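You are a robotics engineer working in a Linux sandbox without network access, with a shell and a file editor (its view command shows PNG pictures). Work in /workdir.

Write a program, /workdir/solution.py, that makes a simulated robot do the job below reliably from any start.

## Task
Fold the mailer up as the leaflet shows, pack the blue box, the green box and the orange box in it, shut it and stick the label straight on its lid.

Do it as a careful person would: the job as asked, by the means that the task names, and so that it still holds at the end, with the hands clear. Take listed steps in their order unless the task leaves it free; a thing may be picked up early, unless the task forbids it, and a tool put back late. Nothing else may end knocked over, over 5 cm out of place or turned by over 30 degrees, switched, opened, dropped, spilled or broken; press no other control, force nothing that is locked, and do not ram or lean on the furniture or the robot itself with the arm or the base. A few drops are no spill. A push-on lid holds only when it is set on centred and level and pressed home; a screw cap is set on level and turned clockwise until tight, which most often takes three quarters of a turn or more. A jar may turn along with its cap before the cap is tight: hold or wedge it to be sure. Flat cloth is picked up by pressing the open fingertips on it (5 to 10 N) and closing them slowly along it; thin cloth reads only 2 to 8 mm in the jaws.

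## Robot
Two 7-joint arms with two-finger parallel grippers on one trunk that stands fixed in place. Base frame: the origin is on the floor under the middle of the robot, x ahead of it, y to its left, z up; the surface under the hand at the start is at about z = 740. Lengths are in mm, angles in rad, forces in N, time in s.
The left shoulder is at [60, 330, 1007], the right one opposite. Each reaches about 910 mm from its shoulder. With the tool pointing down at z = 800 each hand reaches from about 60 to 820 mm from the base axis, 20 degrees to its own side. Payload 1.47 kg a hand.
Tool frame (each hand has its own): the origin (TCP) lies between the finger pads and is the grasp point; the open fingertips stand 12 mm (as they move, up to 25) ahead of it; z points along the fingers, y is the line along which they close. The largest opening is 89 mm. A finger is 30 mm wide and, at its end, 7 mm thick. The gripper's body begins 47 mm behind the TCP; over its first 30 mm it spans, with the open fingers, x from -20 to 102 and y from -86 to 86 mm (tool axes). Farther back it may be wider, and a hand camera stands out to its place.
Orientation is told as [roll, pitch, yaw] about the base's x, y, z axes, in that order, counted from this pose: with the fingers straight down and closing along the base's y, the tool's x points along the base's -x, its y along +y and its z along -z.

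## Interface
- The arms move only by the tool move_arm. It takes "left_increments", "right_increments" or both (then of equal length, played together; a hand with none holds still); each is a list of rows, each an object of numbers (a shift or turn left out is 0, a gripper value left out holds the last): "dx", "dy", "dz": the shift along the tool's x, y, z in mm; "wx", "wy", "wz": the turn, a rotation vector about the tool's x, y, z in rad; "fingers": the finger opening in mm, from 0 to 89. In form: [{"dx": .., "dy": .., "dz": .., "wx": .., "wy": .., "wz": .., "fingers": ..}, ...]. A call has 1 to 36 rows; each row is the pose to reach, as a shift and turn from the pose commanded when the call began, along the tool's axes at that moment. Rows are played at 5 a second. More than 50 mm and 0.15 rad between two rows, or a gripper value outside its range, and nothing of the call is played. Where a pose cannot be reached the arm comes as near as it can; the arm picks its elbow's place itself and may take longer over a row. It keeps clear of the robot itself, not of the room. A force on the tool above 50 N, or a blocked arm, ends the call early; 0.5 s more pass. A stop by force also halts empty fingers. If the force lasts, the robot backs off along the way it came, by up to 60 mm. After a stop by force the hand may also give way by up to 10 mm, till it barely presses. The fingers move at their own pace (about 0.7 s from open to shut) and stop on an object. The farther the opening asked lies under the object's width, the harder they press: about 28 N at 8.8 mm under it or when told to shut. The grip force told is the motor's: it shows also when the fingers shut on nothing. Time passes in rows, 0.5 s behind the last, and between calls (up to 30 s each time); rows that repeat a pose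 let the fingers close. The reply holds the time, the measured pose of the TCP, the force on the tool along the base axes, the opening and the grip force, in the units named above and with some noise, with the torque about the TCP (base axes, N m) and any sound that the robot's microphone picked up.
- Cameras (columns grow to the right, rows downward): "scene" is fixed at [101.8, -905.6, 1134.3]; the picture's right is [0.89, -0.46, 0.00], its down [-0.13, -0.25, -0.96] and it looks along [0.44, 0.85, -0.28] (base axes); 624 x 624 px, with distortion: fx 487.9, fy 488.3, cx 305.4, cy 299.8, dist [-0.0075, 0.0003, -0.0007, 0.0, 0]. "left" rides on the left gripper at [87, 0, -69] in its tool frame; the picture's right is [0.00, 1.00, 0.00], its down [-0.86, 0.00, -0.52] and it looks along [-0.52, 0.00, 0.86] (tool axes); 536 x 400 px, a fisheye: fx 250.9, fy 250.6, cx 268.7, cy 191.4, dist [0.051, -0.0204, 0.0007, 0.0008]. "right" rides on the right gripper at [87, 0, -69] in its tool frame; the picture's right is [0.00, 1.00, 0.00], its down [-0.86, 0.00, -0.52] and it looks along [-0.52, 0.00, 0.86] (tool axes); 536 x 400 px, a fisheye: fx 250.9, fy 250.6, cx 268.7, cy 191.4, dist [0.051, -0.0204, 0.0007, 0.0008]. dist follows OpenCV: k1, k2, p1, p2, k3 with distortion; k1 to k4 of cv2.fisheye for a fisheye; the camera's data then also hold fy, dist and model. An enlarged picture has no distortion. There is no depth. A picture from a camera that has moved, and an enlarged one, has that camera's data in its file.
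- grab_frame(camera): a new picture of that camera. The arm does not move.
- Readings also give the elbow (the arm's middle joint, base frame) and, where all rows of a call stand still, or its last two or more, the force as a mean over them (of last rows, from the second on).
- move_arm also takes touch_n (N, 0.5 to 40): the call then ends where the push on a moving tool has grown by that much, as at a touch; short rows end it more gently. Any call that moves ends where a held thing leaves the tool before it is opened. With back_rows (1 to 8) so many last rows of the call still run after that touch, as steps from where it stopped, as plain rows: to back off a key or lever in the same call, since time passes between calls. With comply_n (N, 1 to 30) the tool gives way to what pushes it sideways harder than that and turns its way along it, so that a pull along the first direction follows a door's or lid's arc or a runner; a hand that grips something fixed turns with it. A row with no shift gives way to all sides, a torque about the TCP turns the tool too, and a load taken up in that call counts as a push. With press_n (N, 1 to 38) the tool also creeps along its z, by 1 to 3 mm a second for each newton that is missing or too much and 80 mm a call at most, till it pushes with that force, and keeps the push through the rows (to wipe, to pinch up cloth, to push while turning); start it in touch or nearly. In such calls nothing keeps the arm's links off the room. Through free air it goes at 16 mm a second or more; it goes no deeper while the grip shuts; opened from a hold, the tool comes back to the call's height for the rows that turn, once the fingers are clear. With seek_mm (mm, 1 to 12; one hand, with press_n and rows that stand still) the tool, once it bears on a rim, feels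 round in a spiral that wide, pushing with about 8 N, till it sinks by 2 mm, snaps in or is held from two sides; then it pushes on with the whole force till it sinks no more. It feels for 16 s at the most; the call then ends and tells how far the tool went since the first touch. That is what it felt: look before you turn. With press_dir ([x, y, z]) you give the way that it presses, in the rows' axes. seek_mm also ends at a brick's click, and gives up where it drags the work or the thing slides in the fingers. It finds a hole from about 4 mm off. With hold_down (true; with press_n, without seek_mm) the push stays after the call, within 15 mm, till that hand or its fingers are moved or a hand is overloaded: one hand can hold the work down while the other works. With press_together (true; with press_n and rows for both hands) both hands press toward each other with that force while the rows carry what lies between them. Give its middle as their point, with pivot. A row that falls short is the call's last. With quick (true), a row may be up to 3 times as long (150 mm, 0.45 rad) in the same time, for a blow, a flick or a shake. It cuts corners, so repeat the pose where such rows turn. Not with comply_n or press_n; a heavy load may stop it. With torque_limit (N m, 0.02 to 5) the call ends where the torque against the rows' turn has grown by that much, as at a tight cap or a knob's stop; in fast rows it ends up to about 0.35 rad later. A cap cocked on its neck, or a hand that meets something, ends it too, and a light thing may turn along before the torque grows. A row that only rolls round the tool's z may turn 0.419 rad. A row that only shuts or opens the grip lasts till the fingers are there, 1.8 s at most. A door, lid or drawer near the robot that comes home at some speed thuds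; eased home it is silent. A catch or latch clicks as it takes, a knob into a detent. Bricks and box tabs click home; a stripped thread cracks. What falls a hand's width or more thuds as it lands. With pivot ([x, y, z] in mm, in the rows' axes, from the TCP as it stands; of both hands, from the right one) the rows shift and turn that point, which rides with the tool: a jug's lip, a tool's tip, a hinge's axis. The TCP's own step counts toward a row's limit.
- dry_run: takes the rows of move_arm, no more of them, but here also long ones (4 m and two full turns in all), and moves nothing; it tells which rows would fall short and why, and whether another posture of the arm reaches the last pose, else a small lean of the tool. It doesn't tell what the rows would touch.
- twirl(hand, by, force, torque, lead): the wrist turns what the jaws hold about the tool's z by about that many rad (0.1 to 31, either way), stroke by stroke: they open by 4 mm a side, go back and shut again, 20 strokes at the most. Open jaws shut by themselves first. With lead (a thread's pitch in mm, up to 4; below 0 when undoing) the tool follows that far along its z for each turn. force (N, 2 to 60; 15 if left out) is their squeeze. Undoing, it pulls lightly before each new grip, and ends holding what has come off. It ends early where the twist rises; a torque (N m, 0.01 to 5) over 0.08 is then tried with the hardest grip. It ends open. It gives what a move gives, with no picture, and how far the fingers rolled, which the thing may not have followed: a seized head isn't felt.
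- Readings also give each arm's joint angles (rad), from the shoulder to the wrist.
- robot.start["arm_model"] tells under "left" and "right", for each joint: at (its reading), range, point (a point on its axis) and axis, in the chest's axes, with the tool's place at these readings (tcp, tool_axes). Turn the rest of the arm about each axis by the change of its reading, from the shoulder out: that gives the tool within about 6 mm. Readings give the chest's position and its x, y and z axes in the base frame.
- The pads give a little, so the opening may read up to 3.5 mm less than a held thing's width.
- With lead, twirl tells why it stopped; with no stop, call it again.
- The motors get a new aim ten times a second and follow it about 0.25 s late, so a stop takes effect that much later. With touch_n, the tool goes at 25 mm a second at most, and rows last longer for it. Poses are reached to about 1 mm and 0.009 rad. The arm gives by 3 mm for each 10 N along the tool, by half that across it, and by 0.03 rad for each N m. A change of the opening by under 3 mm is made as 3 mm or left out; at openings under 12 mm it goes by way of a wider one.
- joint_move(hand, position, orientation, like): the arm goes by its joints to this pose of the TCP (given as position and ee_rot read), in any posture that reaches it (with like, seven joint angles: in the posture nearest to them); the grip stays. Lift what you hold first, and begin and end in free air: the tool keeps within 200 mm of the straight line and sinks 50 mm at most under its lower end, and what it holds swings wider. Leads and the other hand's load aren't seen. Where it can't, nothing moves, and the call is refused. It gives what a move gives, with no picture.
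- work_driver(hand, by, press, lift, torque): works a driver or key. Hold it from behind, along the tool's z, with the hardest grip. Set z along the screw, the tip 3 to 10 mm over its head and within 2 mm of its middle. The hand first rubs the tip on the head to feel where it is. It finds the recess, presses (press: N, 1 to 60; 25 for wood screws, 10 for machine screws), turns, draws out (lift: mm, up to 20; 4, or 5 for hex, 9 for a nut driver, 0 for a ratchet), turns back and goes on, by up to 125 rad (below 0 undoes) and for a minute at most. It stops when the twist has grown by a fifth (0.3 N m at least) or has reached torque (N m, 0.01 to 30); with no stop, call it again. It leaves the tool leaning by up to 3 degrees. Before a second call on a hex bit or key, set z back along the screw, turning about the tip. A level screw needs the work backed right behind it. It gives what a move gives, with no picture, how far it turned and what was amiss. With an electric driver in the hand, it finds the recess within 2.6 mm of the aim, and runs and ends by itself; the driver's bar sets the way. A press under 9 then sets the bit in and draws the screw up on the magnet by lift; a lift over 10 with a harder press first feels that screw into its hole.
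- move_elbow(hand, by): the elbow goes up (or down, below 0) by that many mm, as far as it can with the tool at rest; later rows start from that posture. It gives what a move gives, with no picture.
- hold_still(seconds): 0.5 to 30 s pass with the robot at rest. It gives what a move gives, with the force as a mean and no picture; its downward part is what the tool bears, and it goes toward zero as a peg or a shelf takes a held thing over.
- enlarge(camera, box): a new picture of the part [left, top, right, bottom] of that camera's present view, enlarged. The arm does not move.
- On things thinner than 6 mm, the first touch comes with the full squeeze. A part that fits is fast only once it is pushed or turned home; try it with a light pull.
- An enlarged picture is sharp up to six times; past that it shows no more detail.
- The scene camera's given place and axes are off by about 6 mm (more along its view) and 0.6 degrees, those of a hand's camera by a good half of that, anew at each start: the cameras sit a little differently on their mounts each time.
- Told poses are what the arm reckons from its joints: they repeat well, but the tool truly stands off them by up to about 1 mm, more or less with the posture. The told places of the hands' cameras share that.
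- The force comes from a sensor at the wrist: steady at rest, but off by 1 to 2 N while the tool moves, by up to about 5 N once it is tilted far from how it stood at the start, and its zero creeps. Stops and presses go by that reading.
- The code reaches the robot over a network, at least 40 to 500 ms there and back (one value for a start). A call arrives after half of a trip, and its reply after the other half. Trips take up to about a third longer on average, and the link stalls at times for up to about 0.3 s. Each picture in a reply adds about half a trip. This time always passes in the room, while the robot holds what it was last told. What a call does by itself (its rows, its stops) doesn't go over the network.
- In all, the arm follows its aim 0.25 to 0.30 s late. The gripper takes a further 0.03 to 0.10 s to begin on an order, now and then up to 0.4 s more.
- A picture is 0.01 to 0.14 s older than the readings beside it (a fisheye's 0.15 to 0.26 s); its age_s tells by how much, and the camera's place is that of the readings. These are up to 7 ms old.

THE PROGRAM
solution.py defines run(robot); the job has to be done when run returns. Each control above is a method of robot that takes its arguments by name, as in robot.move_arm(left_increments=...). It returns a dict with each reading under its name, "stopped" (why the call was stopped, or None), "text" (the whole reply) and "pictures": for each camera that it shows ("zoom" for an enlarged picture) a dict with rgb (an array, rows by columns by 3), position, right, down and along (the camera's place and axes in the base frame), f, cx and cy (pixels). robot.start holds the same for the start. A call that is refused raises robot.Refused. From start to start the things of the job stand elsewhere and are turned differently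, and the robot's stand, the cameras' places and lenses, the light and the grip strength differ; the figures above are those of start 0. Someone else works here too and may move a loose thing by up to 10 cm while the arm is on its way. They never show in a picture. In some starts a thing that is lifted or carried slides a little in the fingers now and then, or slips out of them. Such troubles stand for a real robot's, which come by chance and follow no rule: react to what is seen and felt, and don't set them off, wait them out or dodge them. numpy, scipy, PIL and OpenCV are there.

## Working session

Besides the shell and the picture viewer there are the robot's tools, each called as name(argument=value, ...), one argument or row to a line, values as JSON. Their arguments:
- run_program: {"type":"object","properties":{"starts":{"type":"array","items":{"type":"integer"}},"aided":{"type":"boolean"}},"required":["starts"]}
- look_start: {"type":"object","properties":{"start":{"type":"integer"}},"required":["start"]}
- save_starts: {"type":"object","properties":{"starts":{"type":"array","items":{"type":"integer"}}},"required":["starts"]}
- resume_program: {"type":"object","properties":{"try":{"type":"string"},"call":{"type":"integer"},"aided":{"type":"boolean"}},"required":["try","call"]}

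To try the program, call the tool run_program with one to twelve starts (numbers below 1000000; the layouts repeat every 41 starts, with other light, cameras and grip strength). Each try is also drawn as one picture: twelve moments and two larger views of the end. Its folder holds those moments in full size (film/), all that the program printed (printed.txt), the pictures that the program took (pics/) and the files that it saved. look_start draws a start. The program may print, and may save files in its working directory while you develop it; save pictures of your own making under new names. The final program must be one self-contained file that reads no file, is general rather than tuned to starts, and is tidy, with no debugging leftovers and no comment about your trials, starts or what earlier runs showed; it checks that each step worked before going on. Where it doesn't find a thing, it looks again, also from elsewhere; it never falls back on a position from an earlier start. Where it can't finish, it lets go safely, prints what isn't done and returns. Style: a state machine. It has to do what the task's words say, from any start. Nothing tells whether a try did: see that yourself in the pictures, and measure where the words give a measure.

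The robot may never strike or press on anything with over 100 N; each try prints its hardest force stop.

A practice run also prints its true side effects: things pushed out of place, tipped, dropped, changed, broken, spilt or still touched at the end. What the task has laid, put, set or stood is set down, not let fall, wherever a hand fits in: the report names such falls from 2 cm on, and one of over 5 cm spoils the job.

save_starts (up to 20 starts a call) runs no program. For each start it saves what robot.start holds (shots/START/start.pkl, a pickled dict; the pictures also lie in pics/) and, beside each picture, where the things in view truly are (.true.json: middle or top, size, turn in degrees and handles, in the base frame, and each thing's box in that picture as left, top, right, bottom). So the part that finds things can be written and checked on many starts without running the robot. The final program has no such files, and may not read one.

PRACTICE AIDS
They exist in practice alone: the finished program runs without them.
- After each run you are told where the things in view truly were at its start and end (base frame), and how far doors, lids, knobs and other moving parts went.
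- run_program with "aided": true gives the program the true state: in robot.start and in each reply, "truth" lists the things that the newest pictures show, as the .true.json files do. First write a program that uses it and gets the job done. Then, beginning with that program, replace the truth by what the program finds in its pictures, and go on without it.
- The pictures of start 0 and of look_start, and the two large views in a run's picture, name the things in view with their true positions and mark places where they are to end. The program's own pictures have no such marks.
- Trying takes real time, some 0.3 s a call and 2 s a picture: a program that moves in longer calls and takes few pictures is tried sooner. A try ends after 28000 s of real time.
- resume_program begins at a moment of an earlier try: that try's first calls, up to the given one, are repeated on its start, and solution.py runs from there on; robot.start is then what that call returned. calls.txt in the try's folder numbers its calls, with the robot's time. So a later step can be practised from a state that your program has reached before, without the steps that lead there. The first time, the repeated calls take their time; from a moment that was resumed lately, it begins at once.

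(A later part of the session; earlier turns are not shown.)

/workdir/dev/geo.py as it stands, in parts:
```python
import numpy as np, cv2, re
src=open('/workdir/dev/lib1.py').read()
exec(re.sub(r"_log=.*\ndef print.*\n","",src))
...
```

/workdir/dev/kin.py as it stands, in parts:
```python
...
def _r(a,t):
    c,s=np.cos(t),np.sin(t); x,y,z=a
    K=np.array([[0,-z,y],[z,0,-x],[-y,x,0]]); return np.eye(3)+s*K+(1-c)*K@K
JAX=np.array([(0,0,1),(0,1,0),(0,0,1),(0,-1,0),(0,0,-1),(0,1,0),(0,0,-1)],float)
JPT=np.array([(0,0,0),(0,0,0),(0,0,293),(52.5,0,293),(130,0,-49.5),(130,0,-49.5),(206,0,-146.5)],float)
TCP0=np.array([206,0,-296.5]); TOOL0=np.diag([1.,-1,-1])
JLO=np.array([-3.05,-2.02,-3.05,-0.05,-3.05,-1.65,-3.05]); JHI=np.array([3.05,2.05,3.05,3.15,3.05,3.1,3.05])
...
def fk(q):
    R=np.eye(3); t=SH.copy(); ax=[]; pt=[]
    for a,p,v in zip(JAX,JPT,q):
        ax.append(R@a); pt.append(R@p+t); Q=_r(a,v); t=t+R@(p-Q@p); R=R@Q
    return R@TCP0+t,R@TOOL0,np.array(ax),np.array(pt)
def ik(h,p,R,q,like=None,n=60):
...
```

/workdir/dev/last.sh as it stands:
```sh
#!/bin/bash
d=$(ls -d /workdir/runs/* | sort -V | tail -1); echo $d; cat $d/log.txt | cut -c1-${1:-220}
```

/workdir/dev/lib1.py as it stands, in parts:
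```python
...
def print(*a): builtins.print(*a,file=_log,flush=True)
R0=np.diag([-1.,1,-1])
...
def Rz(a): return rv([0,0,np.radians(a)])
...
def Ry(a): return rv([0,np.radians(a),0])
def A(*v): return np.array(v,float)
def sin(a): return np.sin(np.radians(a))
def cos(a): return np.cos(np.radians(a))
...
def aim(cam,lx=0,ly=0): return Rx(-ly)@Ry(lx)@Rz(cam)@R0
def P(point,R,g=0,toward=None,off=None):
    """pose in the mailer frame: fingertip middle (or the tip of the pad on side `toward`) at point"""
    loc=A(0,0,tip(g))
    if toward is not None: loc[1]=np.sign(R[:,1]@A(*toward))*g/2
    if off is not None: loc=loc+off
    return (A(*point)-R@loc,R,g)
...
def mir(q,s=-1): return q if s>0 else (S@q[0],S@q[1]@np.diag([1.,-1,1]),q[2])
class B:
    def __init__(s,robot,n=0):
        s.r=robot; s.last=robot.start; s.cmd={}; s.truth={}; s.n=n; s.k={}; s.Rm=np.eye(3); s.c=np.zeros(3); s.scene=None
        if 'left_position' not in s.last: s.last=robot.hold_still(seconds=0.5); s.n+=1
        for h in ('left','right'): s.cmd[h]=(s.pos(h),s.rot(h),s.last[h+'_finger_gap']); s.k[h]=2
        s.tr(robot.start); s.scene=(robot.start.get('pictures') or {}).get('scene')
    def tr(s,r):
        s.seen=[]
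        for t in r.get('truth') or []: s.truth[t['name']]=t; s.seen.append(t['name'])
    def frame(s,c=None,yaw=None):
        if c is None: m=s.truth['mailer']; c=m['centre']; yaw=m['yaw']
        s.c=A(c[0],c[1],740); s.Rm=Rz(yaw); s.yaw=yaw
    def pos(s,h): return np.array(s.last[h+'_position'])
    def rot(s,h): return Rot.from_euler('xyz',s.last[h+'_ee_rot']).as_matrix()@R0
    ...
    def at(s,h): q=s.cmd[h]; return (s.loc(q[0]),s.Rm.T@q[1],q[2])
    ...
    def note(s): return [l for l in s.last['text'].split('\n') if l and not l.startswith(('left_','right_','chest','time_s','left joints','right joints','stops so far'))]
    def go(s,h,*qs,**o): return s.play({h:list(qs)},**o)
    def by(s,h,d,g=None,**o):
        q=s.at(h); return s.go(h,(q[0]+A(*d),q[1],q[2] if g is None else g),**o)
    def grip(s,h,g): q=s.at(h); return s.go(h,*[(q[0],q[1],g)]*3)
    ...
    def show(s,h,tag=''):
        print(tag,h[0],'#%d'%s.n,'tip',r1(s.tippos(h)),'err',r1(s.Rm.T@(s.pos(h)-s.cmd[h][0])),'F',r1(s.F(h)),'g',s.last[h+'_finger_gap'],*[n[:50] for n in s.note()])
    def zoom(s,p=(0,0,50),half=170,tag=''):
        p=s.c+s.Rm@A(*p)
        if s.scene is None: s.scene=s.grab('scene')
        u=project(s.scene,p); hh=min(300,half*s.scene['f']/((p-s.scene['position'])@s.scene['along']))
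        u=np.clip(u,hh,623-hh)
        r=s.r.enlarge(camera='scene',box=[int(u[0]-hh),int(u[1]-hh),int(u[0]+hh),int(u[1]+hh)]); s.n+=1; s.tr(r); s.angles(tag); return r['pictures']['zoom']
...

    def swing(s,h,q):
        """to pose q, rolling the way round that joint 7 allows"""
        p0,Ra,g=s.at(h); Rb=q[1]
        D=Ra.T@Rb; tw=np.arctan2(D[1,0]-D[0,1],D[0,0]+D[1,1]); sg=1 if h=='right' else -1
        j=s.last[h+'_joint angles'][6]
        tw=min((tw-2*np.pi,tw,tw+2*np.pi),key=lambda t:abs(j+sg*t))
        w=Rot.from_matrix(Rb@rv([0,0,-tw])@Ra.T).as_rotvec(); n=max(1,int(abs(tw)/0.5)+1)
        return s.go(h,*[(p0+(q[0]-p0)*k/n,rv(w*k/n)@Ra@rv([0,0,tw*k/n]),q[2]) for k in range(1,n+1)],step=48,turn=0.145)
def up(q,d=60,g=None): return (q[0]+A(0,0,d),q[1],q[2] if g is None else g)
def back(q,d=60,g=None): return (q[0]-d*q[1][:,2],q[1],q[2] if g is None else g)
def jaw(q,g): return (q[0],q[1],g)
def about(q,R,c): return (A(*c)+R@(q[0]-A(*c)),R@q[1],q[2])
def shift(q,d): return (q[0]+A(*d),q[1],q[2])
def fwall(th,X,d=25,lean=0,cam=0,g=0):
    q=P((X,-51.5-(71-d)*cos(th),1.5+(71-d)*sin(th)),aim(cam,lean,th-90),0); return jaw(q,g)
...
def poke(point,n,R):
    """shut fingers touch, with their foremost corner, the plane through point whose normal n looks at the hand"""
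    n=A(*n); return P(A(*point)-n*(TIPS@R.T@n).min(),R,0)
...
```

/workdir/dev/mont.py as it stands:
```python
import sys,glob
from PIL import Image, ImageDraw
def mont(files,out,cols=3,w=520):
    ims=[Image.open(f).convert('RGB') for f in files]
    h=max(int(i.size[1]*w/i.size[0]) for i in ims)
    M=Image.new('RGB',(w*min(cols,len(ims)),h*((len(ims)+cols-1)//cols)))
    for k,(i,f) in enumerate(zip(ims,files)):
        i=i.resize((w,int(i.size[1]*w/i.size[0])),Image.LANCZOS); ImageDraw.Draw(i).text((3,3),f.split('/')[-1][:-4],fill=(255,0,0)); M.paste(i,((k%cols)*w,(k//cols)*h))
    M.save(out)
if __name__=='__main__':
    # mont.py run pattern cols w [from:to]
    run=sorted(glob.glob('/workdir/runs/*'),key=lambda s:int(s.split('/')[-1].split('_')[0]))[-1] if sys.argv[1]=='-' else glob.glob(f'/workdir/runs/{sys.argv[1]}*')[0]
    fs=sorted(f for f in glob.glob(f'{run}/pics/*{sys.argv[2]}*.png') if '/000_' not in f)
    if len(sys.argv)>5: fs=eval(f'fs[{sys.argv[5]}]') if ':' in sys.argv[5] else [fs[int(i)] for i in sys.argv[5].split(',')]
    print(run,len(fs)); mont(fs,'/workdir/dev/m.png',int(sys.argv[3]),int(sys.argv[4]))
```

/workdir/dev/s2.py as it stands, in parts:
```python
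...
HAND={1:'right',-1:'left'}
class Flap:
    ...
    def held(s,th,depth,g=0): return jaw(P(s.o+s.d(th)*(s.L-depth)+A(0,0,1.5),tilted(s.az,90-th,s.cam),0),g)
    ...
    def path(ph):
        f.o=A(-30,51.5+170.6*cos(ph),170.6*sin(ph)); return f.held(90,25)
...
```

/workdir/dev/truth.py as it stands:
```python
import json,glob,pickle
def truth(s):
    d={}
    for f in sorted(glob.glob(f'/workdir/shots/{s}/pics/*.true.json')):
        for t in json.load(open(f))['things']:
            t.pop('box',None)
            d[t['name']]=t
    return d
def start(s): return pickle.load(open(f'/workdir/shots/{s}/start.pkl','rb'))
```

```bash
cd /workdir; python3 -c "
import sys; sys.path.insert(0,'dev')
from truth import *
from kin import _r
import numpy as np
np.set_printoptions(precision=2,suppress=True)
for s,h in ((12,'right'),(0,'left')):
  m=start(s)['arm_model'][h]; ax=np.array(m['axis']); pt=np.array(m['point']); tcp=np.array(m['tcp']); T=np.array(m['tool_axes']).T
  for i in range(7):
    Q=_r(ax[i],-m['at'][i]); c=pt[i].copy()
    ax[i+1:]=ax[i+1:]@Q.T; pt[i+1:]=(pt[i+1:]-c)@Q.T+c; tcp=Q@(tcp-c)+c; T=Q@T
  print(np.c_[ax,pt],tcp,T)
"
```

```text
[[   0.      0.      1.     60.   -330.      0.  ]
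 [  -0.      1.      0.     60.   -330.      0.  ]
 [  -0.      0.      1.     60.02 -330.02  292.99]
 [  -0.      1.     -0.    112.46 -330.02  292.98]
 [   0.      0.      1.     34.94 -330.01  635.57]
 [  -0.      1.     -0.     34.94 -330.01  635.57]
 [   0.     -0.      1.    -41.03 -329.97  732.56]] [ -40.99 -329.99  882.37] [[-1.  0.  0.]
 [-0. -1. -0.]
 [ 0. -0.  1.]]
[[  0.     0.    -1.    60.   330.     0.  ]
 [ -0.     1.     0.    60.   330.     0.  ]
 [  0.    -0.    -1.    59.98 330.04 292.99]
 [ -0.     1.     0.   112.49 330.05 293.03]
 [  0.     0.    -1.    34.98 329.92 635.51]
 [ -0.     1.     0.    34.98 329.92 635.51]
 [  0.     0.    -1.   -41.05 329.93 732.52]] [-41.04 329.94 882.33] [[-1.  0. -0.]
 [-0. -1. -0.]
 [-0. -0.  1.]]
```

```bash
cd /workdir; python3 - <<'E'
s=open('dev/kin.py').read()
s=s.replace("JAX=np.array([(0,0,1),(0,1,0),(0,0,1),(0,-1,0),(0,0,-1),(0,1,0),(0,0,-1)],float)","JAX=np.array([(0,0,1),(0,1,0)]*3+[(0,0,1)],float)")
s=s.replace("(130,0,-49.5),(130,0,-49.5),(206,0,-146.5)","(-25,0,635.5),(-25,0,635.5),(-101,0,732.5)").replace("TCP0=np.array([206,0,-296.5]); TOOL0=np.diag([1.,-1,-1])","TCP0=np.array([-101,0,882.4]); TOOL0=np.diag([-1.,-1,1])")
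open('dev/kin.py','w').write(s)
E
python3 dev/kin.py
cat > dev/t3.py <<'E'
from geo import *
from kin import *
np.set_printoptions(precision=2,suppress=True,linewidth=150)
def solve(h,q,c=(434,20),yaw=-90,likes=([0.6,0.1,0,2,0,1.2,0],[-0.4,0.55,1.0,2.1,0,1,0],[1.2,0.6,-0.9,2.1,0,1,0])):
    p=A(*c,740)+Rz(yaw)@q[0]; R=Rz(yaw)@q[1]
    for like in likes:
        best=min((ik(h,p,R,[*like[:6],j],A(*like)) for j in (-2,0,2)),key=lambda r:r[1])
        print('  ',best[0],round(best[1],1),'elbow',fk(best[0])[3][3].round())
if __name__=='__main__':
  for n,h,q in (('hold',"right",P((20,0,12),aim(90,25,0),0)),('fw46','left',fwall(46,-32,lean=-15)),('fw90','left',fwall(90,-32,lean=-15)),('tip','right',P((235,0,8),aim(90,45),0)),('pinch','right',P((90,0,30),aim(90,0),0))):
    print(n); solve(h,q)
E
cd dev; python3 t3.py
```

```text
[ 386.357  -69.425 1076.347] [-1.     0.005 -0.001  0.005  1.     0.001  0.001  0.001 -1.   ] [  52.018 -334.462 1304.526] [ 326.881 -116.718 1323.251] [-0.621  0.784 -0.005] [-0.62   0.785  0.001]
[ 404.567 -284.711 1057.689] [-1.     0.001  0.     0.001  1.    -0.    -0.    -0.    -1.   ] [  -9.208 -389.747 1290.277] [ 331.357 -305.342 1304.57 ] [-0.244  0.959  0.143] [-0.272  0.962 -0.   ]
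[437.714  -9.532 841.407] [-0.999 -0.044 -0.025 -0.051  0.904  0.424  0.004  0.425 -0.905] [ 223.068 -395.913 1247.145] [ 388.037 -161.438 1044.366] [-0.44   0.744  0.503] [-0.676  0.66   0.328]
hold
   [0.63 0.33 0.03 2.3  0.98 0.4  2.9 ] 0.0 elbow [ 176. -243. 1267.]
   [-0.4   0.59  0.94  2.37 -0.33  0.22 -2.42] 0.0 elbow [ 251. -364. 1233.]
   [ 1.4   0.46 -0.78  2.26  1.31  0.67  2.73] 0.0 elbow [ 125. -174. 1252.]
fw46
   [ 0.93  0.41  0.29  2.87  0.83 -0.97  1.85] 0.0 elbow [ 145. -190. 1255.]
   [ 0.12  0.87  1.05  2.78  0.89 -1.42  1.36] 0.0 elbow [ 293. -255. 1176.]
   [ 1.49  0.01 -0.61  2.74 -2.3   0.49 -1.71] 0.0 elbow [  94. -288. 1300.]
fw90
   [0.63 0.06 0.03 2.54 0.5  0.44 1.79] 0.0 elbow [ 115. -288. 1297.]
   [-0.42  0.11  1.06  2.55  0.3   0.4   1.93] 0.0 elbow [ 131. -312. 1295.]
   [ 1.4   0.08 -0.74  2.53  0.6   0.46  1.71] 0.0 elbow [ 105. -275. 1296.]
tip
   [ 0.24  0.31 -0.33  2.45  1.2   0.97  2.05] 0.1 elbow [ 197. -315. 1271.]
   [-0.77  0.36  0.68  2.48  0.94  0.71  2.21] 0.0 elbow [ 186. -405. 1266.]
   [ 0.54  1.1  -0.94  2.12 -1.58 -1.59 -1.42] 0.0 elbow [ 317. -224. 1113.]
pinch
   [ 0.6   0.24  0.    2.3  -0.    0.6  -2.53] 0.0 elbow [ 160. -261. 1279.]
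   [-0.42  0.48  1.04  2.26 -0.63  0.73 -2.08] 0.0 elbow [ 223. -354. 1255.]
   [ 1.4   0.35 -0.79  2.28  0.41  0.65 -2.83] 0.1 elbow [ 119. -204. 1270.]
```

```bash
cd /workdir; python3 - <<'E'
k=open('dev/kin.py').read().split("if __name__")[0].replace("import numpy as np\nfrom scipy.spatial.transform import Rotation as Rot\n","")
s=open('dev/lib1.py').read()
s=s.replace("class B:",k+"class B:")
s=s.replace("    def swing(s,h,q):",'''    def jump(s,h,q,like=(0.5,0.2,0.1,2.2),j7=None):
        p=s.c+s.Rm@q[0]; R=s.Rm@q[1]; L=A(*like,0,0,0)
        sol=[ik(h,p,R,[*like,0,0.8,j],L) for j in ((-2,0,2) if j7 is None else (j7,))]
        j=min(sol,key=lambda r:round(r[1]/2)*100+abs(r[0][4])+0.1*abs(r[0][6]))[0]
        s.last=s.r.joint_move(hand=h,position=[float(v) for v in p],orientation=[float(v) for v in Rot.from_matrix(R@R0).as_euler('xyz')],like=[float(v) for v in j]); s.n+=1
        s.cmd[h]=(s.pos(h),s.rot(h),s.cmd[h][2]); s.k[h]=0; print('jump',h,np.round(j,2).tolist(),s.last[h+'_joint angles'],s.note())
        return s.go(h,q)
    def swing(s,h,q):''')
open('dev/lib1.py','w').write(s)
E
cat > dev/s3.py <<'E'
def wallgrip(s,th,depth=25,X=32,lean=15,g=0):
    return mir(fwall(th,-X,depth,-lean,0,g),s)
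def inner(t2,r,off=1.5):
    a=t2/2; n=A(cos(t2),0,sin(t2))
    return A(93.2-6.7*sin(a),0,72.6+6.7*cos(a))+r*A(-sin(t2),0,cos(t2))+off*n,n
def side(b,s,th0,Y=0):
    w,o=HAND[s],HAND[-s]
    q=wallgrip(s,th0,g=50); b.jump(o,back(q,110)); b.go(o,q); b.grip(o,0); b.show(o,'grip'); b.zoom((0,0,40),170)
    q=wallgrip(s,65); b.go(o,*[wallgrip(s,t) for t in np.linspace(th0,65,4)]); b.show(o,'65')
    roll=lambda a:mir(about(mir(q,s),Ry(-a),(-93.2,0,0)),s)
    t0=mir(P((262,Y,9),aim(90,45),0),s); b.jump(w,up(t0,150),j7=2); b.go(w,t0)
    b.go(o,roll(2),roll(4),roll(6),roll(6)); b.show(o,'rolled'); b.zoom((120*s,0,40),170)
    def strip(t,r=132): n=A(sin(t),0,-cos(t)); return mir(P(A(93.2+r*cos(t),Y,1.5+r*sin(t))+5*n,aim(90,45),0),s)
    b.go(w,mir(P((225,Y,9),aim(90,45),0),s),strip(12),step=15); b.show(w,'under')
    b.go(o,roll(3),roll(0),up(q,-4)); b.show(o,'down')
    b.go(w,*[strip(t) for t in range(16,61,4)]); b.show(w,'60'); b.show(o); b.zoom((70*s,0,60),150)
    b.go(w,*[strip(t) for t in range(64,81,4)]); b.show(w,'80'); b.zoom((70*s,0,60),150)
    b.go(o,*[up(wallgrip(s,t),-4) for t in range(70,91,5)]); b.show(o,'90'); b.zoom((70*s,0,60),150)
    def top(t2): p,n=inner(t2,48); return mir(poke(p+A(0,Y,0),n,aim(90,np.interp(t2,(0,90),(45,0)))),s)
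    b.go(w,*[top(t) for t in range(0,51,10)]); b.show(w,'t50'); b.zoom((70*s,0,60),150)
    b.go(w,*[top(t) for t in range(55,86,10)]); b.show(w,'t85'); b.zoom((70*s,0,60),150)
def lock(b,s,Y=0):
    w,o=HAND[s],HAND[-s]
    def two(x,z,xo=97): return mir(P((x,Y,z),aim(90),xo-x,(-1,0,0)),s)
    p=inner(85,48)[0]
    b.go(w,*[two(p[0],p[2],p[0]+g) for g in (10,20,30,40,50,60,60)]); b.show(w,'open'); b.zoom((70*s,0,60),150)
    b.go(w,*[two(p[0],z,p[0]+60) for z in (75,70,65)],*[two(x,z) for x,z in ((42,58),(45,50),(50,42))]); b.show(w,'in'); b.zoom((70*s,0,60),150)
    b.go(w,*[two(x,z) for x,z in ((55,36),(60,32),(65,30),(70,28))]); b.show(w,'x70'); b.zoom((70*s,0,60),150)
    b.go(w,*[two(x,28,96) for x in (75,80,84,84)]); b.show(w,'x84'); print(b.last['text'][-300:]); b.zoom((70*s,0,60),150)
    q=mir(P((90,Y,28),aim(90),0),s); b.go(w,*[jaw(shift(q,(0,0,1)),3)]*3); b.show(w,'pinch'); b.zoom((70*s,0,60),150)
    b.grip(w,30); b.by(w,(0,0,80)); b.zoom((70*s,0,60),150)
E
cat > dev/e8.py <<'E'
def run(robot):
    b=B(robot,99); b.frame((435,13),-86)
    b.go('right',shift(b.at('right'),(200,0,120))); b.by('left',(-150,0,60))
    side(b,1,46); lock(b,1)
    b.go('right',shift(b.at('right'),(100,0,50)))
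    b.go('left',wallgrip(1,90)); b.grip('left',60); b.zoom((0,0,60),150); b.by('left',(0,0,70)); b.zoom((0,0,60),150)
E
cat dev/lib1.py dev/s2.py dev/s3.py dev/e8.py > solution.py
```

```text
(no output)
```

resume_program(
  try="024_start12",
  call=99,
  aided=true,
)

```text
start 12: the program ran to its end; ended at 241 s after 45 calls; force stops 4, the hardest at 65 N; side effects: none; picture: runs/025_start12/film.png
truly, at the start (base frame, mm): mailer middle [434.0, 20.0, 741.0], turned -87.0 degrees; blue box middle [360.0, 339.0, 748.0], turned -10.0 degrees; mailer inside top [438.0, 20.0, 743.0], turned -87.0 degrees; green box middle [389.0, 405.0, 748.0], turned 3.0 degrees; orange box middle [527.0, 235.0, 748.0], turned -66.0 degrees; label middle [474.0, -331.0, 800.0], turned -63.0 degrees; mailer left inner wall middle [422.0, 225.0, 741.0], turned to -0.0 degrees (shut 90.0, open 0.0); mailer left wall top middle [424.0, 187.0, 741.0], turned to -0.0 degrees (shut 90.0, open 0.0); mailer left outer wall middle [427.0, 149.0, 741.0], turned to -0.0 degrees (shut 90.0, open 0.0); mailer left back ear middle [513.0, 137.0, 741.0], turned to 0.0 degrees (shut 90.0, open 0.0); mailer left front ear middle [342.0, 128.0, 741.0], turned to -0.0 degrees (shut 90.0, open 0.0); mailer left lid wing middle [599.0, 137.0, 741.0], turned to 0.0 degrees (shut 90.0, open 0.0); mailer right front ear middle [354.0, -98.0, 741.0], turned to -0.0 degrees (shut 90.0, open 0.0); mailer right outer wall middle [441.0, -109.0, 741.0], turned to -0.0 degrees (shut 90.0, open 0.0); mailer back wall middle [521.0, 25.0, 741.0], turned to -0.0 degrees (shut 90.0, open 0.0); mailer front wall middle [347.0, 15.0, 741.0], turned to 0.0 degrees (shut 90.0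, open 0.0)
truly, at the end (base frame, mm): mailer middle [457.0, 15.0, 770.0], turned -85.0 degrees; blue box middle [360.0, 339.0, 748.0], turned -10.0 degrees; mailer inside top [462.0, 15.0, 769.0], turned -85.0 degrees; green box middle [389.0, 405.0, 748.0], turned 3.0 degrees; orange box middle [527.0, 235.0, 748.0], turned -66.0 degrees; label middle [474.0, -331.0, 800.0], turned -63.0 degrees; mailer front wall middle [410.0, 11.0, 833.0], turned to 48.8 degrees (shut 90.0, open 0.0); mailer left front ear middle [401.0, 123.0, 832.0], turned to 0.3 degrees (shut 90.0, open 0.0); mailer right front ear middle [436.0, -92.0, 835.0], turned to 51.9 degrees (shut 90.0, open 0.0); mailer right inner wall middle [474.0, -191.0, 770.0], turned to -0.0 degrees (shut 90.0, open 0.0); mailer right wall top middle [471.0, -153.0, 770.0], turned to -0.0 degrees (shut 90.0, open 0.0); mailer left outer wall middle [447.0, 143.0, 770.0], turned to 0.1 degrees (shut 90.0, open 0.0); mailer right outer wall middle [468.0, -114.0, 770.0], turned to 0.1 degrees (shut 90.0, open 0.0); mailer left wall top middle [444.0, 182.0, 770.0], turned to 0.9 degrees (shut 90.0, open 0.0); mailer right back ear middle [542.0, -76.0, 764.0], turned to 73.1 degrees (shut 90.0, open 0.0); mailer back wall middle [536.0, 21.0, 742.0], turned to 33.2 degrees (shut 90.0, open 0.0)
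truly, parts that move: mailer left inner wall turns from 90 (shut) to 0 (open) degrees: -0 at the start, -0 to -0 on the way, -0 at the end; mailer left wall top turns from 90 (shut) to 0 (open) degrees: -0 at the start, -0 to 1.9 on the way, 0.9 at the end; mailer left outer wall turns from 90 (shut) to 0 (open) degrees: -0 at the start, -0 to 2.7 on the way, 0.1 at the end; mailer left back ear turns from 90 (shut) to 0 (open) degrees: 0 at the start, 0 to 0.1 on the way, 0.1 at the end; mailer left front ear turns from 90 (shut) to 0 (open) degrees: -0 at the start, -0 to 0.3 on the way, 0.3 at the end; mailer left lid wing turns from 90 (shut) to 0 (open) degrees: 0 at the start, 0 to 0.2 on the way, 0.2 at the end; mailer right front ear turns from 90 (shut) to 0 (open) degrees: -0 at the start, -0 to 118.5 on the way, 51.9 at the end; mailer right outer wall turns from 90 (shut) to 0 (open) degrees: -0 at the start, -0 to 0.7 on the way, 0.1 at the end
```

```bash
cd /workdir; dev/last.sh 200; python3 dev/mont.py - zoom 5 300
```

```text
/workdir/runs/025_start12
jump left [0.83, -0.56, 0.3, 3.01, -1.37, 0.42, -2.39] [0.829, -0.557, 0.295, 3.007, -1.377, 0.414, -2.389] []
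grip l #105 tip [-31.3, -83.3, 34.6] err [0.1, -0.1, 0.1] F [-0.2, -0.6, 0.4] g 2.9
   @  #107 bw=37 fw=46 rbe=73 rfe=61 ([435.0, 13.0, 742.0], -86.0, 0)
65 l #108 tip [-32.4, -70.4, 43.4] err [-0.4, 0.3, 0.4] F [0.2, 0.1, 1.3] g 2.9
jump right [0.09, -0.01, -0.31, 2.32, 0.8, 1.24, 2.42] [-0.08, -0.007, -0.138, 2.318, 0.798, 1.232, 2.423] []
NOTE #111 right [-0.6, -1.2, 43.9] [-0.5, 0.4, -0.1] [-0.073, 0.239, -0.12, 2.347, 0.929, 1.058, 2.197] ['stopped in row 4 (right hand): the force on the tool passed its limit at 50 N (the readings ar
rolled l #112 tip [-37.5, -70.7, 49.5] err [-0.6, -0.1, 0.3] F [1.4, -0.3, 3.1] g 3.2
   @  #113 bw=34 fw=64 low=3 lwt=2 rfe=61 ([436.0, 17.0, 751.0], -86.0, 4)
NOTE #114 right [9.1, -36.1, 25.9] [-4.4, -1.3, -2.3] [-0.033, 0.206, -0.108, 2.384, 0.948, 0.946, 2.232] ['stopped in row 4 (right hand): the force on the tool passed its limit at 65 N (the readings 
under r #114 tip [261.4, 7.5, 48.7] err [0.0, 0.0, 0.0] F [-0.1, 0.1, 1.9] g 0.0 stopped in row 4 (right hand): the force on the to
down l #115 tip [-32.7, -69.6, 42.6] err [-0.9, 0.9, 3.4] F [-3.5, -1.5, 4.6] g 3.2
NOTE #116 right [13.3, -88.1, -63.9] [-3.1, -1.3, -1.7] [-0.033, 0.218, -0.101, 2.377, 0.967, 0.963, 2.215] ['stopped in row 3 (right hand): the force on the tool passed its limit at 50 N (the reading
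60 r #116 tip [253.3, 7.9, 48.5] err [0.0, 0.0, 0.0] F [-0.1, -0.9, 1.2] g 0.0 stopped in row 3 (right hand): the force on the to
 l #116 tip [-32.5, -69.6, 43.1] err [-0.7, 0.8, 3.9] F [-0.8, -0.5, 0.7] g 2.9 stopped in row 3 (right hand): the force on the to
   @  #117 bw=35 fw=63 lwt=1 rfe=61 ([437.0, 15.0, 742.0], -85.0, 1)
80 r #118 tip [121.4, 0.3, 132.7] err [0.0, 0.0, 0.0] F [0.4, -0.2, 0.0] g 0.0
   @  #119 bw=35 fw=63 lwt=1 rbe=73 rfe=61 ([437.0, 15.0, 742.0], -85.0, 1)
90 l #120 tip [-32.4, -49.7, 47.4] err [-0.8, 1.2, 4.1] F [-0.6, 0.2, 1.7] g 3.2
   @  #121 bw=35 fw=88 lwt=1 rbe=73 rfe=61 ([438.0, 14.0, 742.0], -86.0, 0)
t50 r #122 tip [56.5, 0.4, 111.2] err [0.3, 0.2, -0.5] F [0.3, -0.1, 0.1] g 0.0
   @  #123 bw=35 fw=88 lwt=1 rbe=73 rfe=61 ([438.0, 14.0, 742.0], -86.0, 0)
t85 r #124 tip [40.4, -0.3, 83.6] err [-0.5, -0.3, 0.1] F [0.3, -0.3, 0.4] g 0.0
   @  #125 bw=35 fw=88 lwt=1 rbe=73 rfe=61 ([438.0, 14.0, 742.0], -86.0, 0)
open r #126 tip [71.0, 0.0, 83.3] err [-0.0, 0.0, 0.0] F [0.5, -0.3, 0.2] g 60.2
   @  #127 bw=35 fw=88 lwt=1 rbe=73 rfe=61 ([438.0, 14.0, 742.0], -86.0, 0)
in r #128 tip [74.3, 0.1, 41.8] err [0.6, 0.1, -0.1] F [0.3, -0.2, 0.3] g 46.4
   @  #129 bw=35 fw=88 lwt=1 rbe=73 rfe=60 ([438.0, 14.0, 742.0], -86.0, 0)
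x70 r #130 tip [83.4, 0.4, 28.0] err [-0.1, 0.3, -0.0] F [0.1, -0.2, 0.5] g 26.9
   @  #131 bw=35 fw=88 lwt=1 rbe=73 rfe=60 ([438.0, 14.0, 742.0], -86.0, 0)
x84 r #132 tip [89.7, -0.1, 27.9] err [-0.2, -0.0, -0.1] F [0.3, -0.5, 0.5] g 11.5
ht_joint angles: [1.869, 1.012, -1.41, 2.19, 1.173, 1.14, 2.887]
right_elbow: [35.1, -72.8, 1155.0]
right joints allow a turn about the tool's z of: [0.175, -6.283]
chest position: [0.1, 0.0, 1007.1]
chest axes: [[1.0, 0.0, 0.0], [0.0, 1.0, 0.0], [0.0, 0.0, 1.0]]
stops so far: 4, the hardest at 65 N
   @  #133 bw=35 fw=88 rbe=73 rfe=60 ([438.0, 14.0, 742.0], -86.0, 0)
pinch r #134 tip [89.6, -0.1, 28.3] err [-0.3, -0.0, -0.4] F [0.3, -0.5, 0.3] g 3.2
   @  #135 bw=35 fw=88 rbe=73 rfe=60 ([438.0, 14.0, 742.0], -86.0, 0)
   @  #138 bw=35 fw=88 lwt=1 rbe=73 rfe=52 ([438.0, 14.0, 742.0], -86.0, 0)
   @  #142 bw=34 fw=49 lwt=1 rfe=52 ([460.0, 15.0, 763.0], -87.0, 24)
   @  #144 bw=33 fw=49 lwt=1 rbe=73 rfe=52 ([457.0, 15.0, 770.0], -85.0, 33)
/workdir/runs/025_start12 15
```

View /workdir/dev/m.png

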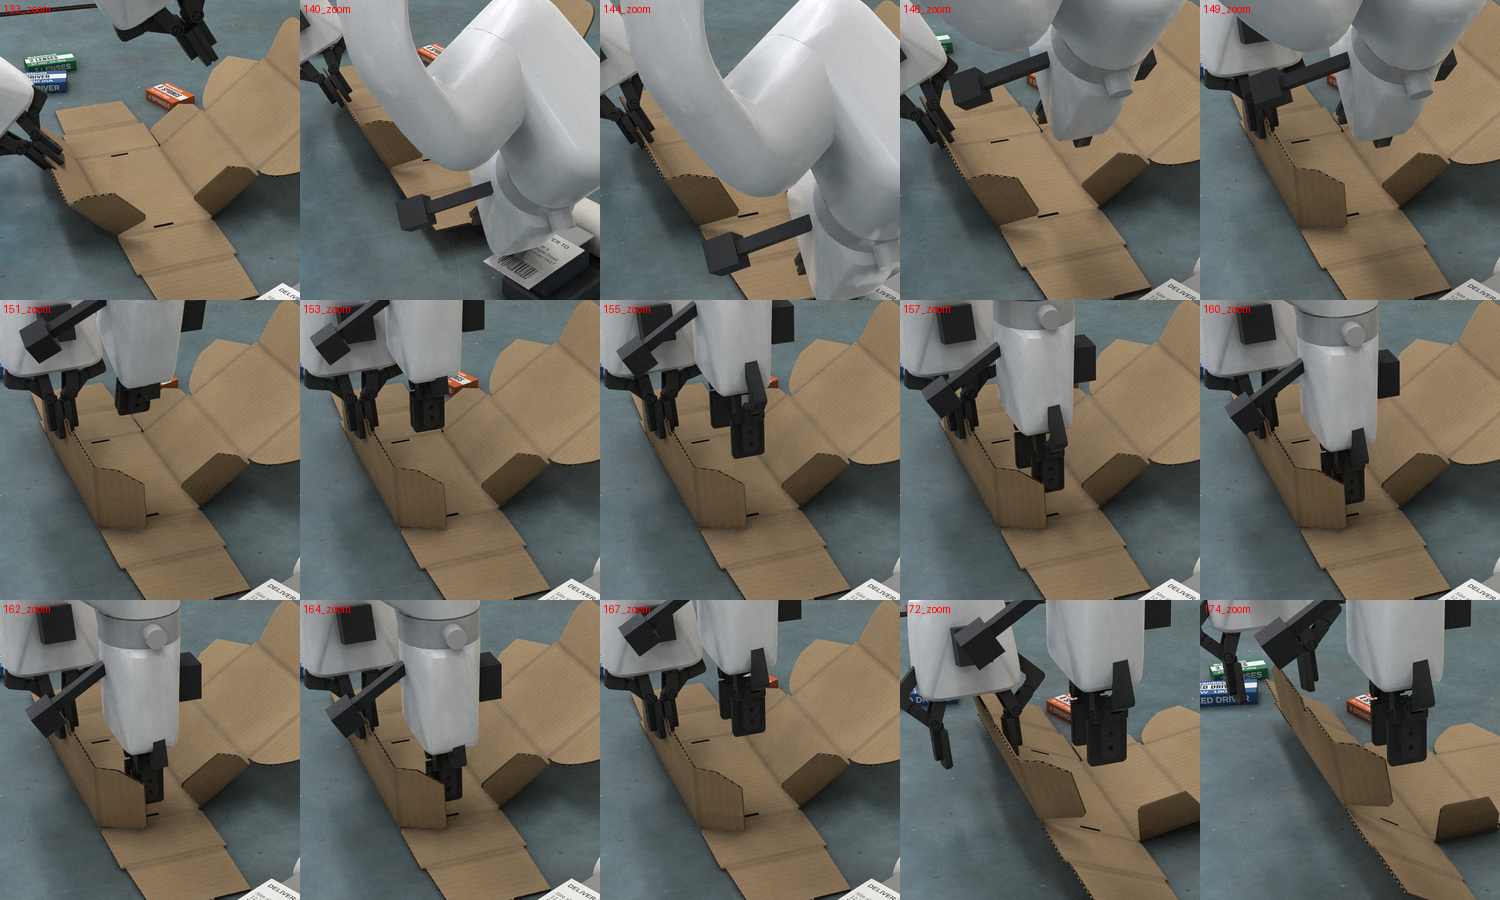

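```bash
cd /workdir; python3 - <<'E'
s=open('dev/s3.py').read()
a=s.index("    roll=lambda"); e=s.index("    b.go(w,*[strip(t) for t in range(16,61,4)])")
s=s[:a]+'''    if s==1 and SHIFT: b.by(o,(-SHIFT,0,0),step=10); b.c=b.c+b.Rm@A(-SHIFT,0,0)
    roll=lambda a:mir(about(mir(q,s),Ry(-a),(-93.2,0,0)),s)
    t0=mir(P((255,Y,28),aim(90,35),0),s); b.jump(w,up(t0,150),j7=2); b.go(w,t0)
    b.go(o,*[roll(a) for a in (3,6,9,12,12)]); b.show(o,'rolled'); b.zoom((120*s,0,40),170)
    def strip(t,r=134): n=A(sin(t),0,-cos(t)); return mir(P(A(93.2+r*cos(t),Y,1.5+r*sin(t))+np.interp(t,(10,55),(16,6))*n,aim(90,35),0),s)
    b.go(w,mir(P((229,Y,26),aim(90,35),0),s),step=8); b.show(w,'under')
    b.go(o,*[roll(a) for a in (9,6,3,0)],up(q,-4)); b.show(o,'down'); b.show(w); b.zoom((120*s,0,40),170)
'''+s[e:].replace("range(16,61,4)","range(20,61,4)").replace("(45,0)","(35,0)")
open('dev/s3.py','w').write(s)
E
cat > dev/e8.py <<'E'
SHIFT=45
def run(robot):
    b=B(robot,107); b.frame((435,13),-86); b.cmd['left']=(*b.cmd['left'][:2],0)
    side(b,1,46); lock(b,1)
    b.go('right',shift(b.at('right'),(120,0,70)))
    b.go('left',*[wallgrip(1,t) for t in (90,85,80,80)]); b.show('left',80); b.zoom((0,0,60),150)
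    b.grip('left',20); b.zoom((0,0,60),150)
E
sed -i 's/^    q=wallgrip(s,th0,g=50); b.jump(o,back(q,110))/    if th0!=46: q=wallgrip(s,th0,g=50); b.jump(o,back(q,110))/' dev/s3.py
cat dev/lib1.py dev/s2.py dev/s3.py dev/e8.py > solution.py; sed -n 100,110p runs/025_start12/calls.txt
```

```text
100 183.3 s move_arm
101 185.1 s move_arm
102 188.4 s joint_move
103 189.9 s move_arm
104 191.3 s move_arm
105 193.0 s move_arm
106 193.2 s grab_frame
107 193.6 s enlarge
108 195.4 s move_arm
109 200.9 s joint_move
110 201.9 s move_arm
```

resume_program(
  try="025_start12",
  call=107,
  aided=true,
)

```text
start 12: the program ran to its end; ended at 247 s after 39 calls; force stops 0; side effects: sp mailer front is still touched; picture: runs/026_start12/film.png
truly, at the start (base frame, mm): mailer middle [434.0, 20.0, 741.0], turned -87.0 degrees; blue box middle [360.0, 339.0, 748.0], turned -10.0 degrees; mailer inside top [438.0, 20.0, 743.0], turned -87.0 degrees; green box middle [389.0, 405.0, 748.0], turned 3.0 degrees; orange box middle [527.0, 235.0, 748.0], turned -66.0 degrees; label middle [474.0, -331.0, 800.0], turned -63.0 degrees; mailer left inner wall middle [422.0, 225.0, 741.0], turned to -0.0 degrees (shut 90.0, open 0.0); mailer left wall top middle [424.0, 187.0, 741.0], turned to -0.0 degrees (shut 90.0, open 0.0); mailer left outer wall middle [427.0, 149.0, 741.0], turned to -0.0 degrees (shut 90.0, open 0.0); mailer left back ear middle [513.0, 137.0, 741.0], turned to 0.0 degrees (shut 90.0, open 0.0); mailer left front ear middle [342.0, 128.0, 741.0], turned to -0.0 degrees (shut 90.0, open 0.0); mailer left lid wing middle [599.0, 137.0, 741.0], turned to 0.0 degrees (shut 90.0, open 0.0); mailer right front ear middle [354.0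, -98.0, 741.0], turned to -0.0 degrees (shut 90.0, open 0.0); mailer right outer wall middle [441.0, -109.0, 741.0], turned to -0.0 degrees (shut 90.0, open 0.0); mailer back wall middle [521.0, 25.0, 741.0], turned to -0.0 degrees (shut 90.0, open 0.0); mailer front wall middle [347.0, 15.0, 741.0], turned to 0.0 degrees (shut 90.0, open 0.0)
truly, at the end (base frame, mm): mailer middle [431.0, 60.0, 746.0], turned -86.0 degrees; blue box middle [360.0, 339.0, 748.0], turned -10.0 degrees; mailer inside top [435.0, 60.0, 747.0], turned -86.0 degrees; orange box middle [527.0, 235.0, 748.0], turned -66.0 degrees; label middle [474.0, -331.0, 800.0], turned -63.0 degrees; mailer front wall middle [377.0, 56.0, 786.0], turned to 81.2 degrees (shut 90.0, open 0.0); mailer left front ear middle [369.0, 168.0, 785.0], turned to 0.4 degrees (shut 90.0, open 0.0); mailer left outer wall middle [421.0, 188.0, 746.0], turned to 0.0 degrees (shut 90.0, open 0.0); mailer right front ear middle [407.0, -32.0, 786.0], turned to 89.4 degrees (shut 90.0, open 0.0); mailer right inner wall middle [440.0, -26.0, 784.0], turned to 100.0 degrees (shut 90.0, open 0.0); mailer right wall top middle [444.0, -30.0, 818.0], turned to 79.3 degrees (shut 90.0, open 0.0); mailer right outer wall middle [441.0, -33.0, 782.0], turned to 89.6 degrees (shut 90.0, open 0.0); mailer back wall middle [513.0, 66.0, 759.0], turned to 33.7 degrees (shut 90.0, open 0.0); mailer left wall top middle [418.0, 227.0, 746.0], turned to 0.9 degrees (shut 90.0, open 0.0); mailer left back ear middle [503.0, 178.0, 758.0], turned to 0.1 degrees (shut 90.0, open 0.0); mailer right back ear middle [507.0, -25.0, 778.0], turned to 89.1 degrees (shut 90.0, open 0.0)
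truly, parts that move: mailer left inner wall turns from 90 (shut) to 0 (open) degrees: -0 at the start, -0 to -0 on the way, -0 at the end; mailer left wall top turns from 90 (shut) to 0 (open) degrees: -0 at the start, -0 to 4.6 on the way, 0.9 at the end; mailer left outer wall turns from 90 (shut) to 0 (open) degrees: -0 at the start, -0 to 2.8 on the way, 0 at the end; mailer left back ear turns from 90 (shut) to 0 (open) degrees: 0 at the start, 0 to 0.1 on the way, 0.1 at the end; mailer left front ear turns from 90 (shut) to 0 (open) degrees: -0 at the start, -0 to 0.4 on the way, 0.4 at the end; mailer left lid wing turns from 90 (shut) to 0 (open) degrees: 0 at the start, 0 to 0.2 on the way, 0.2 at the end; mailer right front ear turns from 90 (shut) to 0 (open) degrees: -0 at the start, -0 to 89.9 on the way, 89.4 at the end; mailer right outer wall turns from 90 (shut) to 0 (open) degrees: -0 at the start, -0.2 to 90.3 on the way, 89.6 at the end
```

```bash
cd /workdir; dev/last.sh 200; python3 dev/mont.py - zoom 5 300
```

```text
/workdir/runs/026_start12
65 l #108 tip [-32.6, -70.4, 43.3] err [-0.7, 0.5, 0.3] F [-0.7, -0.9, 0.6] g 2.9
jump right [0.21, -0.14, -0.19, 2.36, 0.68, 1.07, 2.71] [0.108, -0.14, -0.103, 2.361, 0.691, 1.079, 2.691] []
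rolled l #113 tip [-41.4, -70.2, 56.1] err [0.8, 0.5, 1.3] F [2.4, 0.7, 4.3] g 3.2
   @  #115 bw=34 fw=64 low=3 lwt=5 rfe=61 ([434.0, 65.0, 760.0], -85.0, 8)
under r #116 tip [228.9, -1.2, 25.8] err [-0.1, -0.9, -0.1] F [0.7, -0.5, -0.1] g 0.0
down l #117 tip [-31.8, -70.0, 41.7] err [-0.2, 0.6, 2.5] F [-8.6, -7.1, 19.9] g 3.2
 r #117 tip [229.6, -0.8, 26.8] err [0.6, -0.4, 0.9] F [1.8, 0.2, 0.0] g 0.0
   @  #118 bw=34 fw=64 lwt=1 rbe=73 rfe=61 riw=8 row=12 rwt=8 ([434.0, 62.0, 741.0], -84.0, 0)
60 r #119 tip [165.8, -0.0, 114.7] err [0.3, -0.1, 0.2] F [1.1, -0.6, -0.4] g 0.0
 l #119 tip [-31.6, -69.5, 40.3] err [0.1, 1.0, 1.1] F [-5.1, -5.0, 15.0] g 3.2
   @  #120 bw=34 fw=64 lwt=1 rbe=73 rfe=70 riw=7 row=55 rwt=8 ([435.0, 61.0, 741.0], -84.0, 0)
80 r #121 tip [122.5, 0.1, 132.5] err [0.0, 0.0, 0.1] F [1.0, 0.1, 0.4] g 0.0
   @  #122 bw=34 fw=64 lwt=1 rbe=75 rfe=81 riw=7 row=73 rwt=8 ([434.0, 61.0, 741.0], -84.0, 0)
90 l #123 tip [-32.0, -51.9, 45.0] err [-0.3, -0.5, 1.7] F [-3.1, -1.8, 6.0] g 2.9
   @  #124 bw=35 fw=90 lwt=1 rbe=77 rfe=88 riw=6 row=76 rwt=6 ([432.0, 59.0, 741.0], -86.0, 0)
t50 r #125 tip [56.7, 0.4, 113.0] err [0.5, 0.4, 0.5] F [1.3, -0.7, 1.6] g 0.0
   @  #126 bw=34 fw=90 lwt=1 rbe=90 rfe=90 riw=13 row=90 rwt=34 ([432.0, 59.0, 741.0], -86.0, 0)
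t85 r #127 tip [41.5, 0.1, 84.4] err [0.5, 0.1, 0.8] F [0.8, -1.2, 1.6] g 0.0
   @  #128 bw=34 fw=90 lwt=1 rbe=89 rfe=90 riw=11 row=90 rwt=71 ([432.0, 59.0, 741.0], -86.0, 0)
open r #129 tip [71.1, 0.0, 83.5] err [0.1, -0.0, 0.2] F [0.1, -0.9, 1.5] g 60.2
   @  #130 bw=34 fw=90 lwt=1 rbe=86 rfe=89 riw=9 row=86 rwt=78 ([432.0, 59.0, 741.0], -86.0, 0)
in r #131 tip [73.3, 0.1, 42.7] err [-0.1, 0.0, 0.6] F [-1.5, -0.7, 1.4] g 47.4
   @  #132 bw=34 fw=90 lwt=1 rbe=88 rfe=89 riw=33 row=89 rwt=98 ([432.0, 59.0, 741.0], -86.0, 0)
x70 r #133 tip [83.5, 0.2, 28.8] err [0.0, 0.1, 0.8] F [-0.9, -0.3, 1.9] g 27.2
   @  #134 bw=34 fw=90 lwt=1 rbe=89 rfe=89 riw=62 row=89 rwt=99 ([432.0, 59.0, 741.0], -86.0, 0)
x84 r #135 tip [87.6, -0.2, 29.6] err [-2.2, -0.2, 1.7] F [-4.6, -1.8, 2.9] g 17.6
gles: [-1.237, -1.225, 1.655, 2.084, 1.312, 1.339, 2.934]
right_elbow: [19.0, -51.0, 1102.0]
right joints allow a turn about the tool's z of: [0.175, -6.283]
chest position: [0.0, 0.0, 1007.1]
chest axes: [[1.0, 0.0, 0.0001], [0.0, 1.0, 0.0], [-0.0001, 0.0, 1.0]]
stops so far: 1, the hardest at 50 N
   @  #136 bw=34 fw=90 lwt=1 rbe=89 rfe=89 riw=91 row=89 rwt=79 ([432.0, 57.0, 741.0], -86.0, 0)
pinch r #137 tip [91.2, -0.3, 30.2] err [1.2, -0.3, 1.7] F [1.1, -2.6, 3.7] g 9.3
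   @  #138 bw=34 fw=90 lwt=1 rbe=90 rfe=90 riw=109 row=90 rwt=71 ([432.0, 57.0, 741.0], -86.0, 0)
   @  #141 bw=34 fw=89 lwt=1 rbe=89 rfe=90 riw=101 row=90 rwt=78 ([433.0, 58.0, 741.0], -85.0, 0)
80 l #143 tip [-32.7, -59.9, 46.0] err [-0.5, -0.2, -0.4] F [-0.3, 0.1, -0.5] g 2.9
   @  #144 bw=34 fw=81 lwt=1 rbe=89 rfe=89 riw=100 row=90 rwt=79 ([431.0, 60.0, 744.0], -86.0, 1)
   @  #146 bw=34 fw=81 lwt=1 rbe=89 rfe=89 riw=100 row=90 rwt=79 ([431.0, 60.0, 746.0], -86.0, 5)
/workdir/runs/026_start12 16
```

View /workdir/dev/m.png

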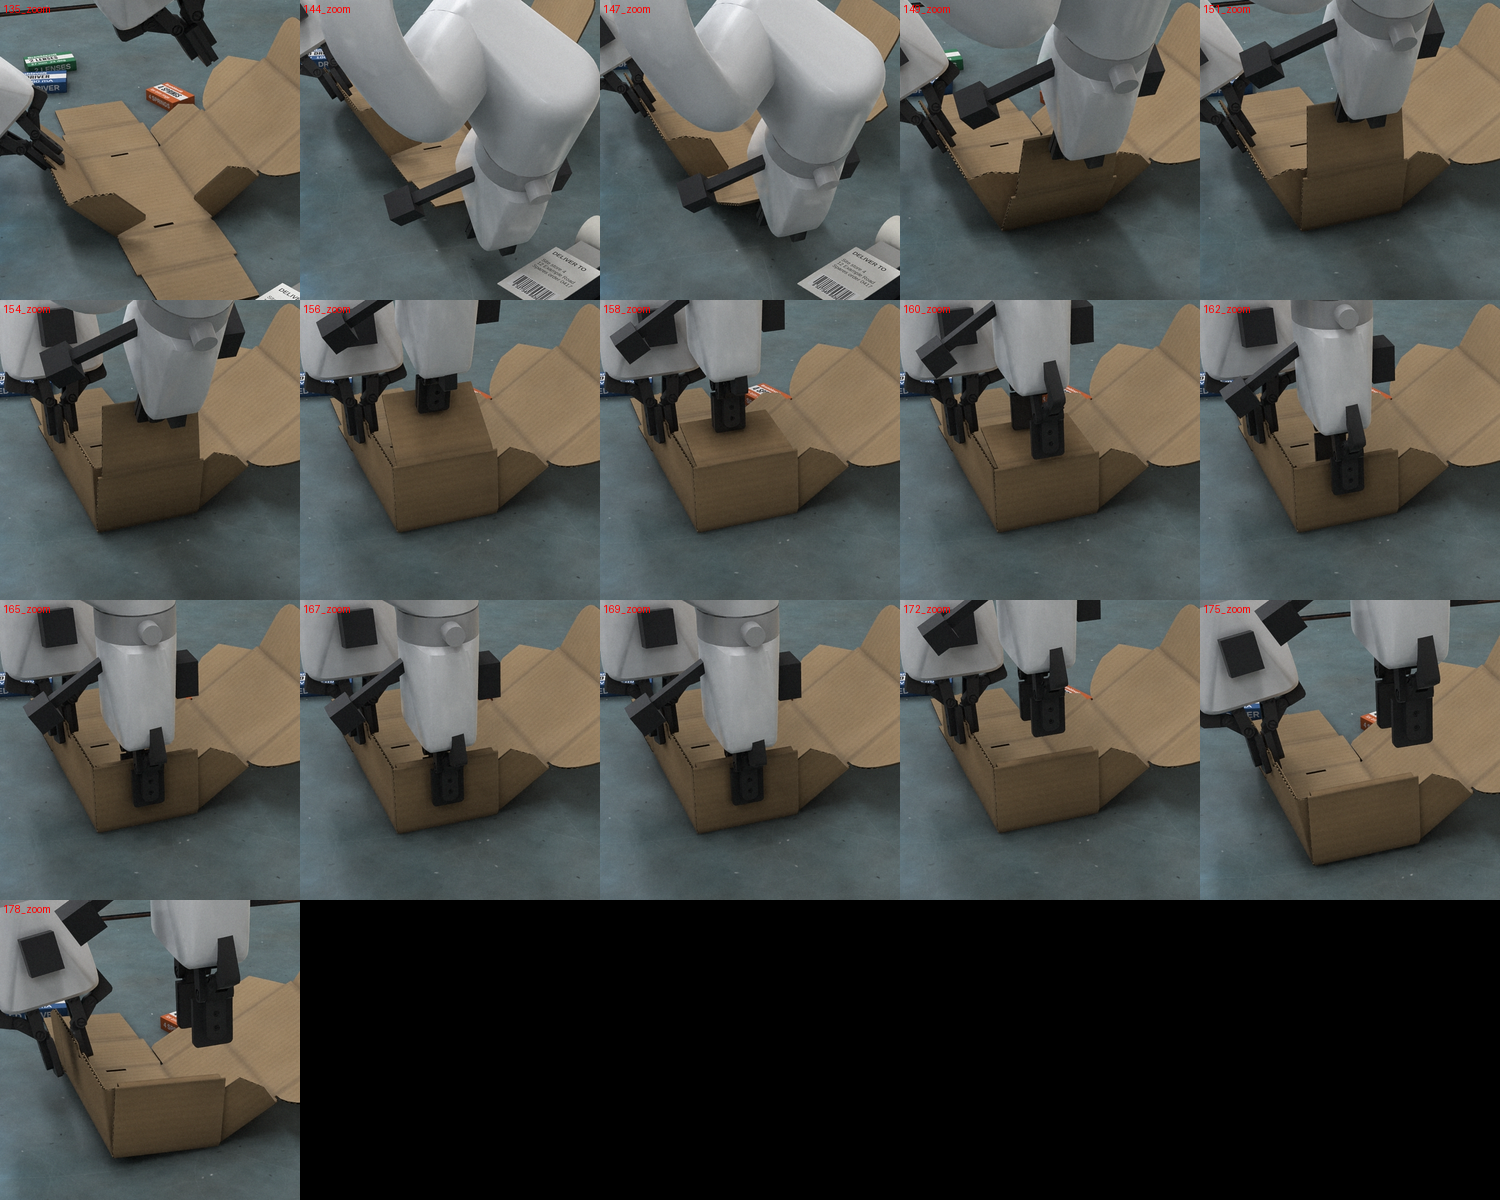

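```bash
cd /workdir
cat > dev/e9.py <<'E'
def run(robot):
    b=B(robot,141); b.frame((433,58),-85.5); b.cmd['left']=(*b.cmd['left'][:2],0)
    b.go('right',shift(b.at('right'),(120,0,100)))
    for t in (85,80,75,70,65): b.go('left',*[up(wallgrip(1,t),-4)]*3); b.show('left',t); print(b.last['left_torque']); b.zoom((0,0,60),150)
    b.go('left',*[up(wallgrip(1,t),-4) for t in (70,75,80,85,90,90)]); b.show('left',90)
    f=Flap((30,0),90,64,0)
    def path(ph,g=0,r=170.6):
        f.o=A(30,51.5+r*cos(ph),r*sin(ph)); return f.held(90,28,g)
    q=shift(path(34,60),(0,16,-6)); b.jump('right',up(q,80),j7=0); b.go('right',q); b.go('right',jaw(q,30),path(36,10),path(36),path(36),path(36)); b.show('right','grip'); b.zoom((0,80,80),180)
    for a in (45,55,65,72,80,90): b.go('right',*[path(p) for p in (a-6,a-3,a,a,a)]); b.show('right',a); b.zoom((0,80,80),180)
    b.go('right',*[path(p) for p in (86,82,82)]); b.grip('right',50); b.zoom((0,80,80),180)
    b.by('right',(0,0,50));  b.zoom((0,80,80),180)
    b.go('left',*[wallgrip(1,t) for t in (86,83,83)]); b.grip('left',24); b.zoom((0,80,80),180); b.go('left',back(b.at('left'),40)); b.zoom((0,80,80),180)
E
cat dev/lib1.py dev/s2.py dev/s3.py dev/e9.py > solution.py
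```

```text
(no output)
```

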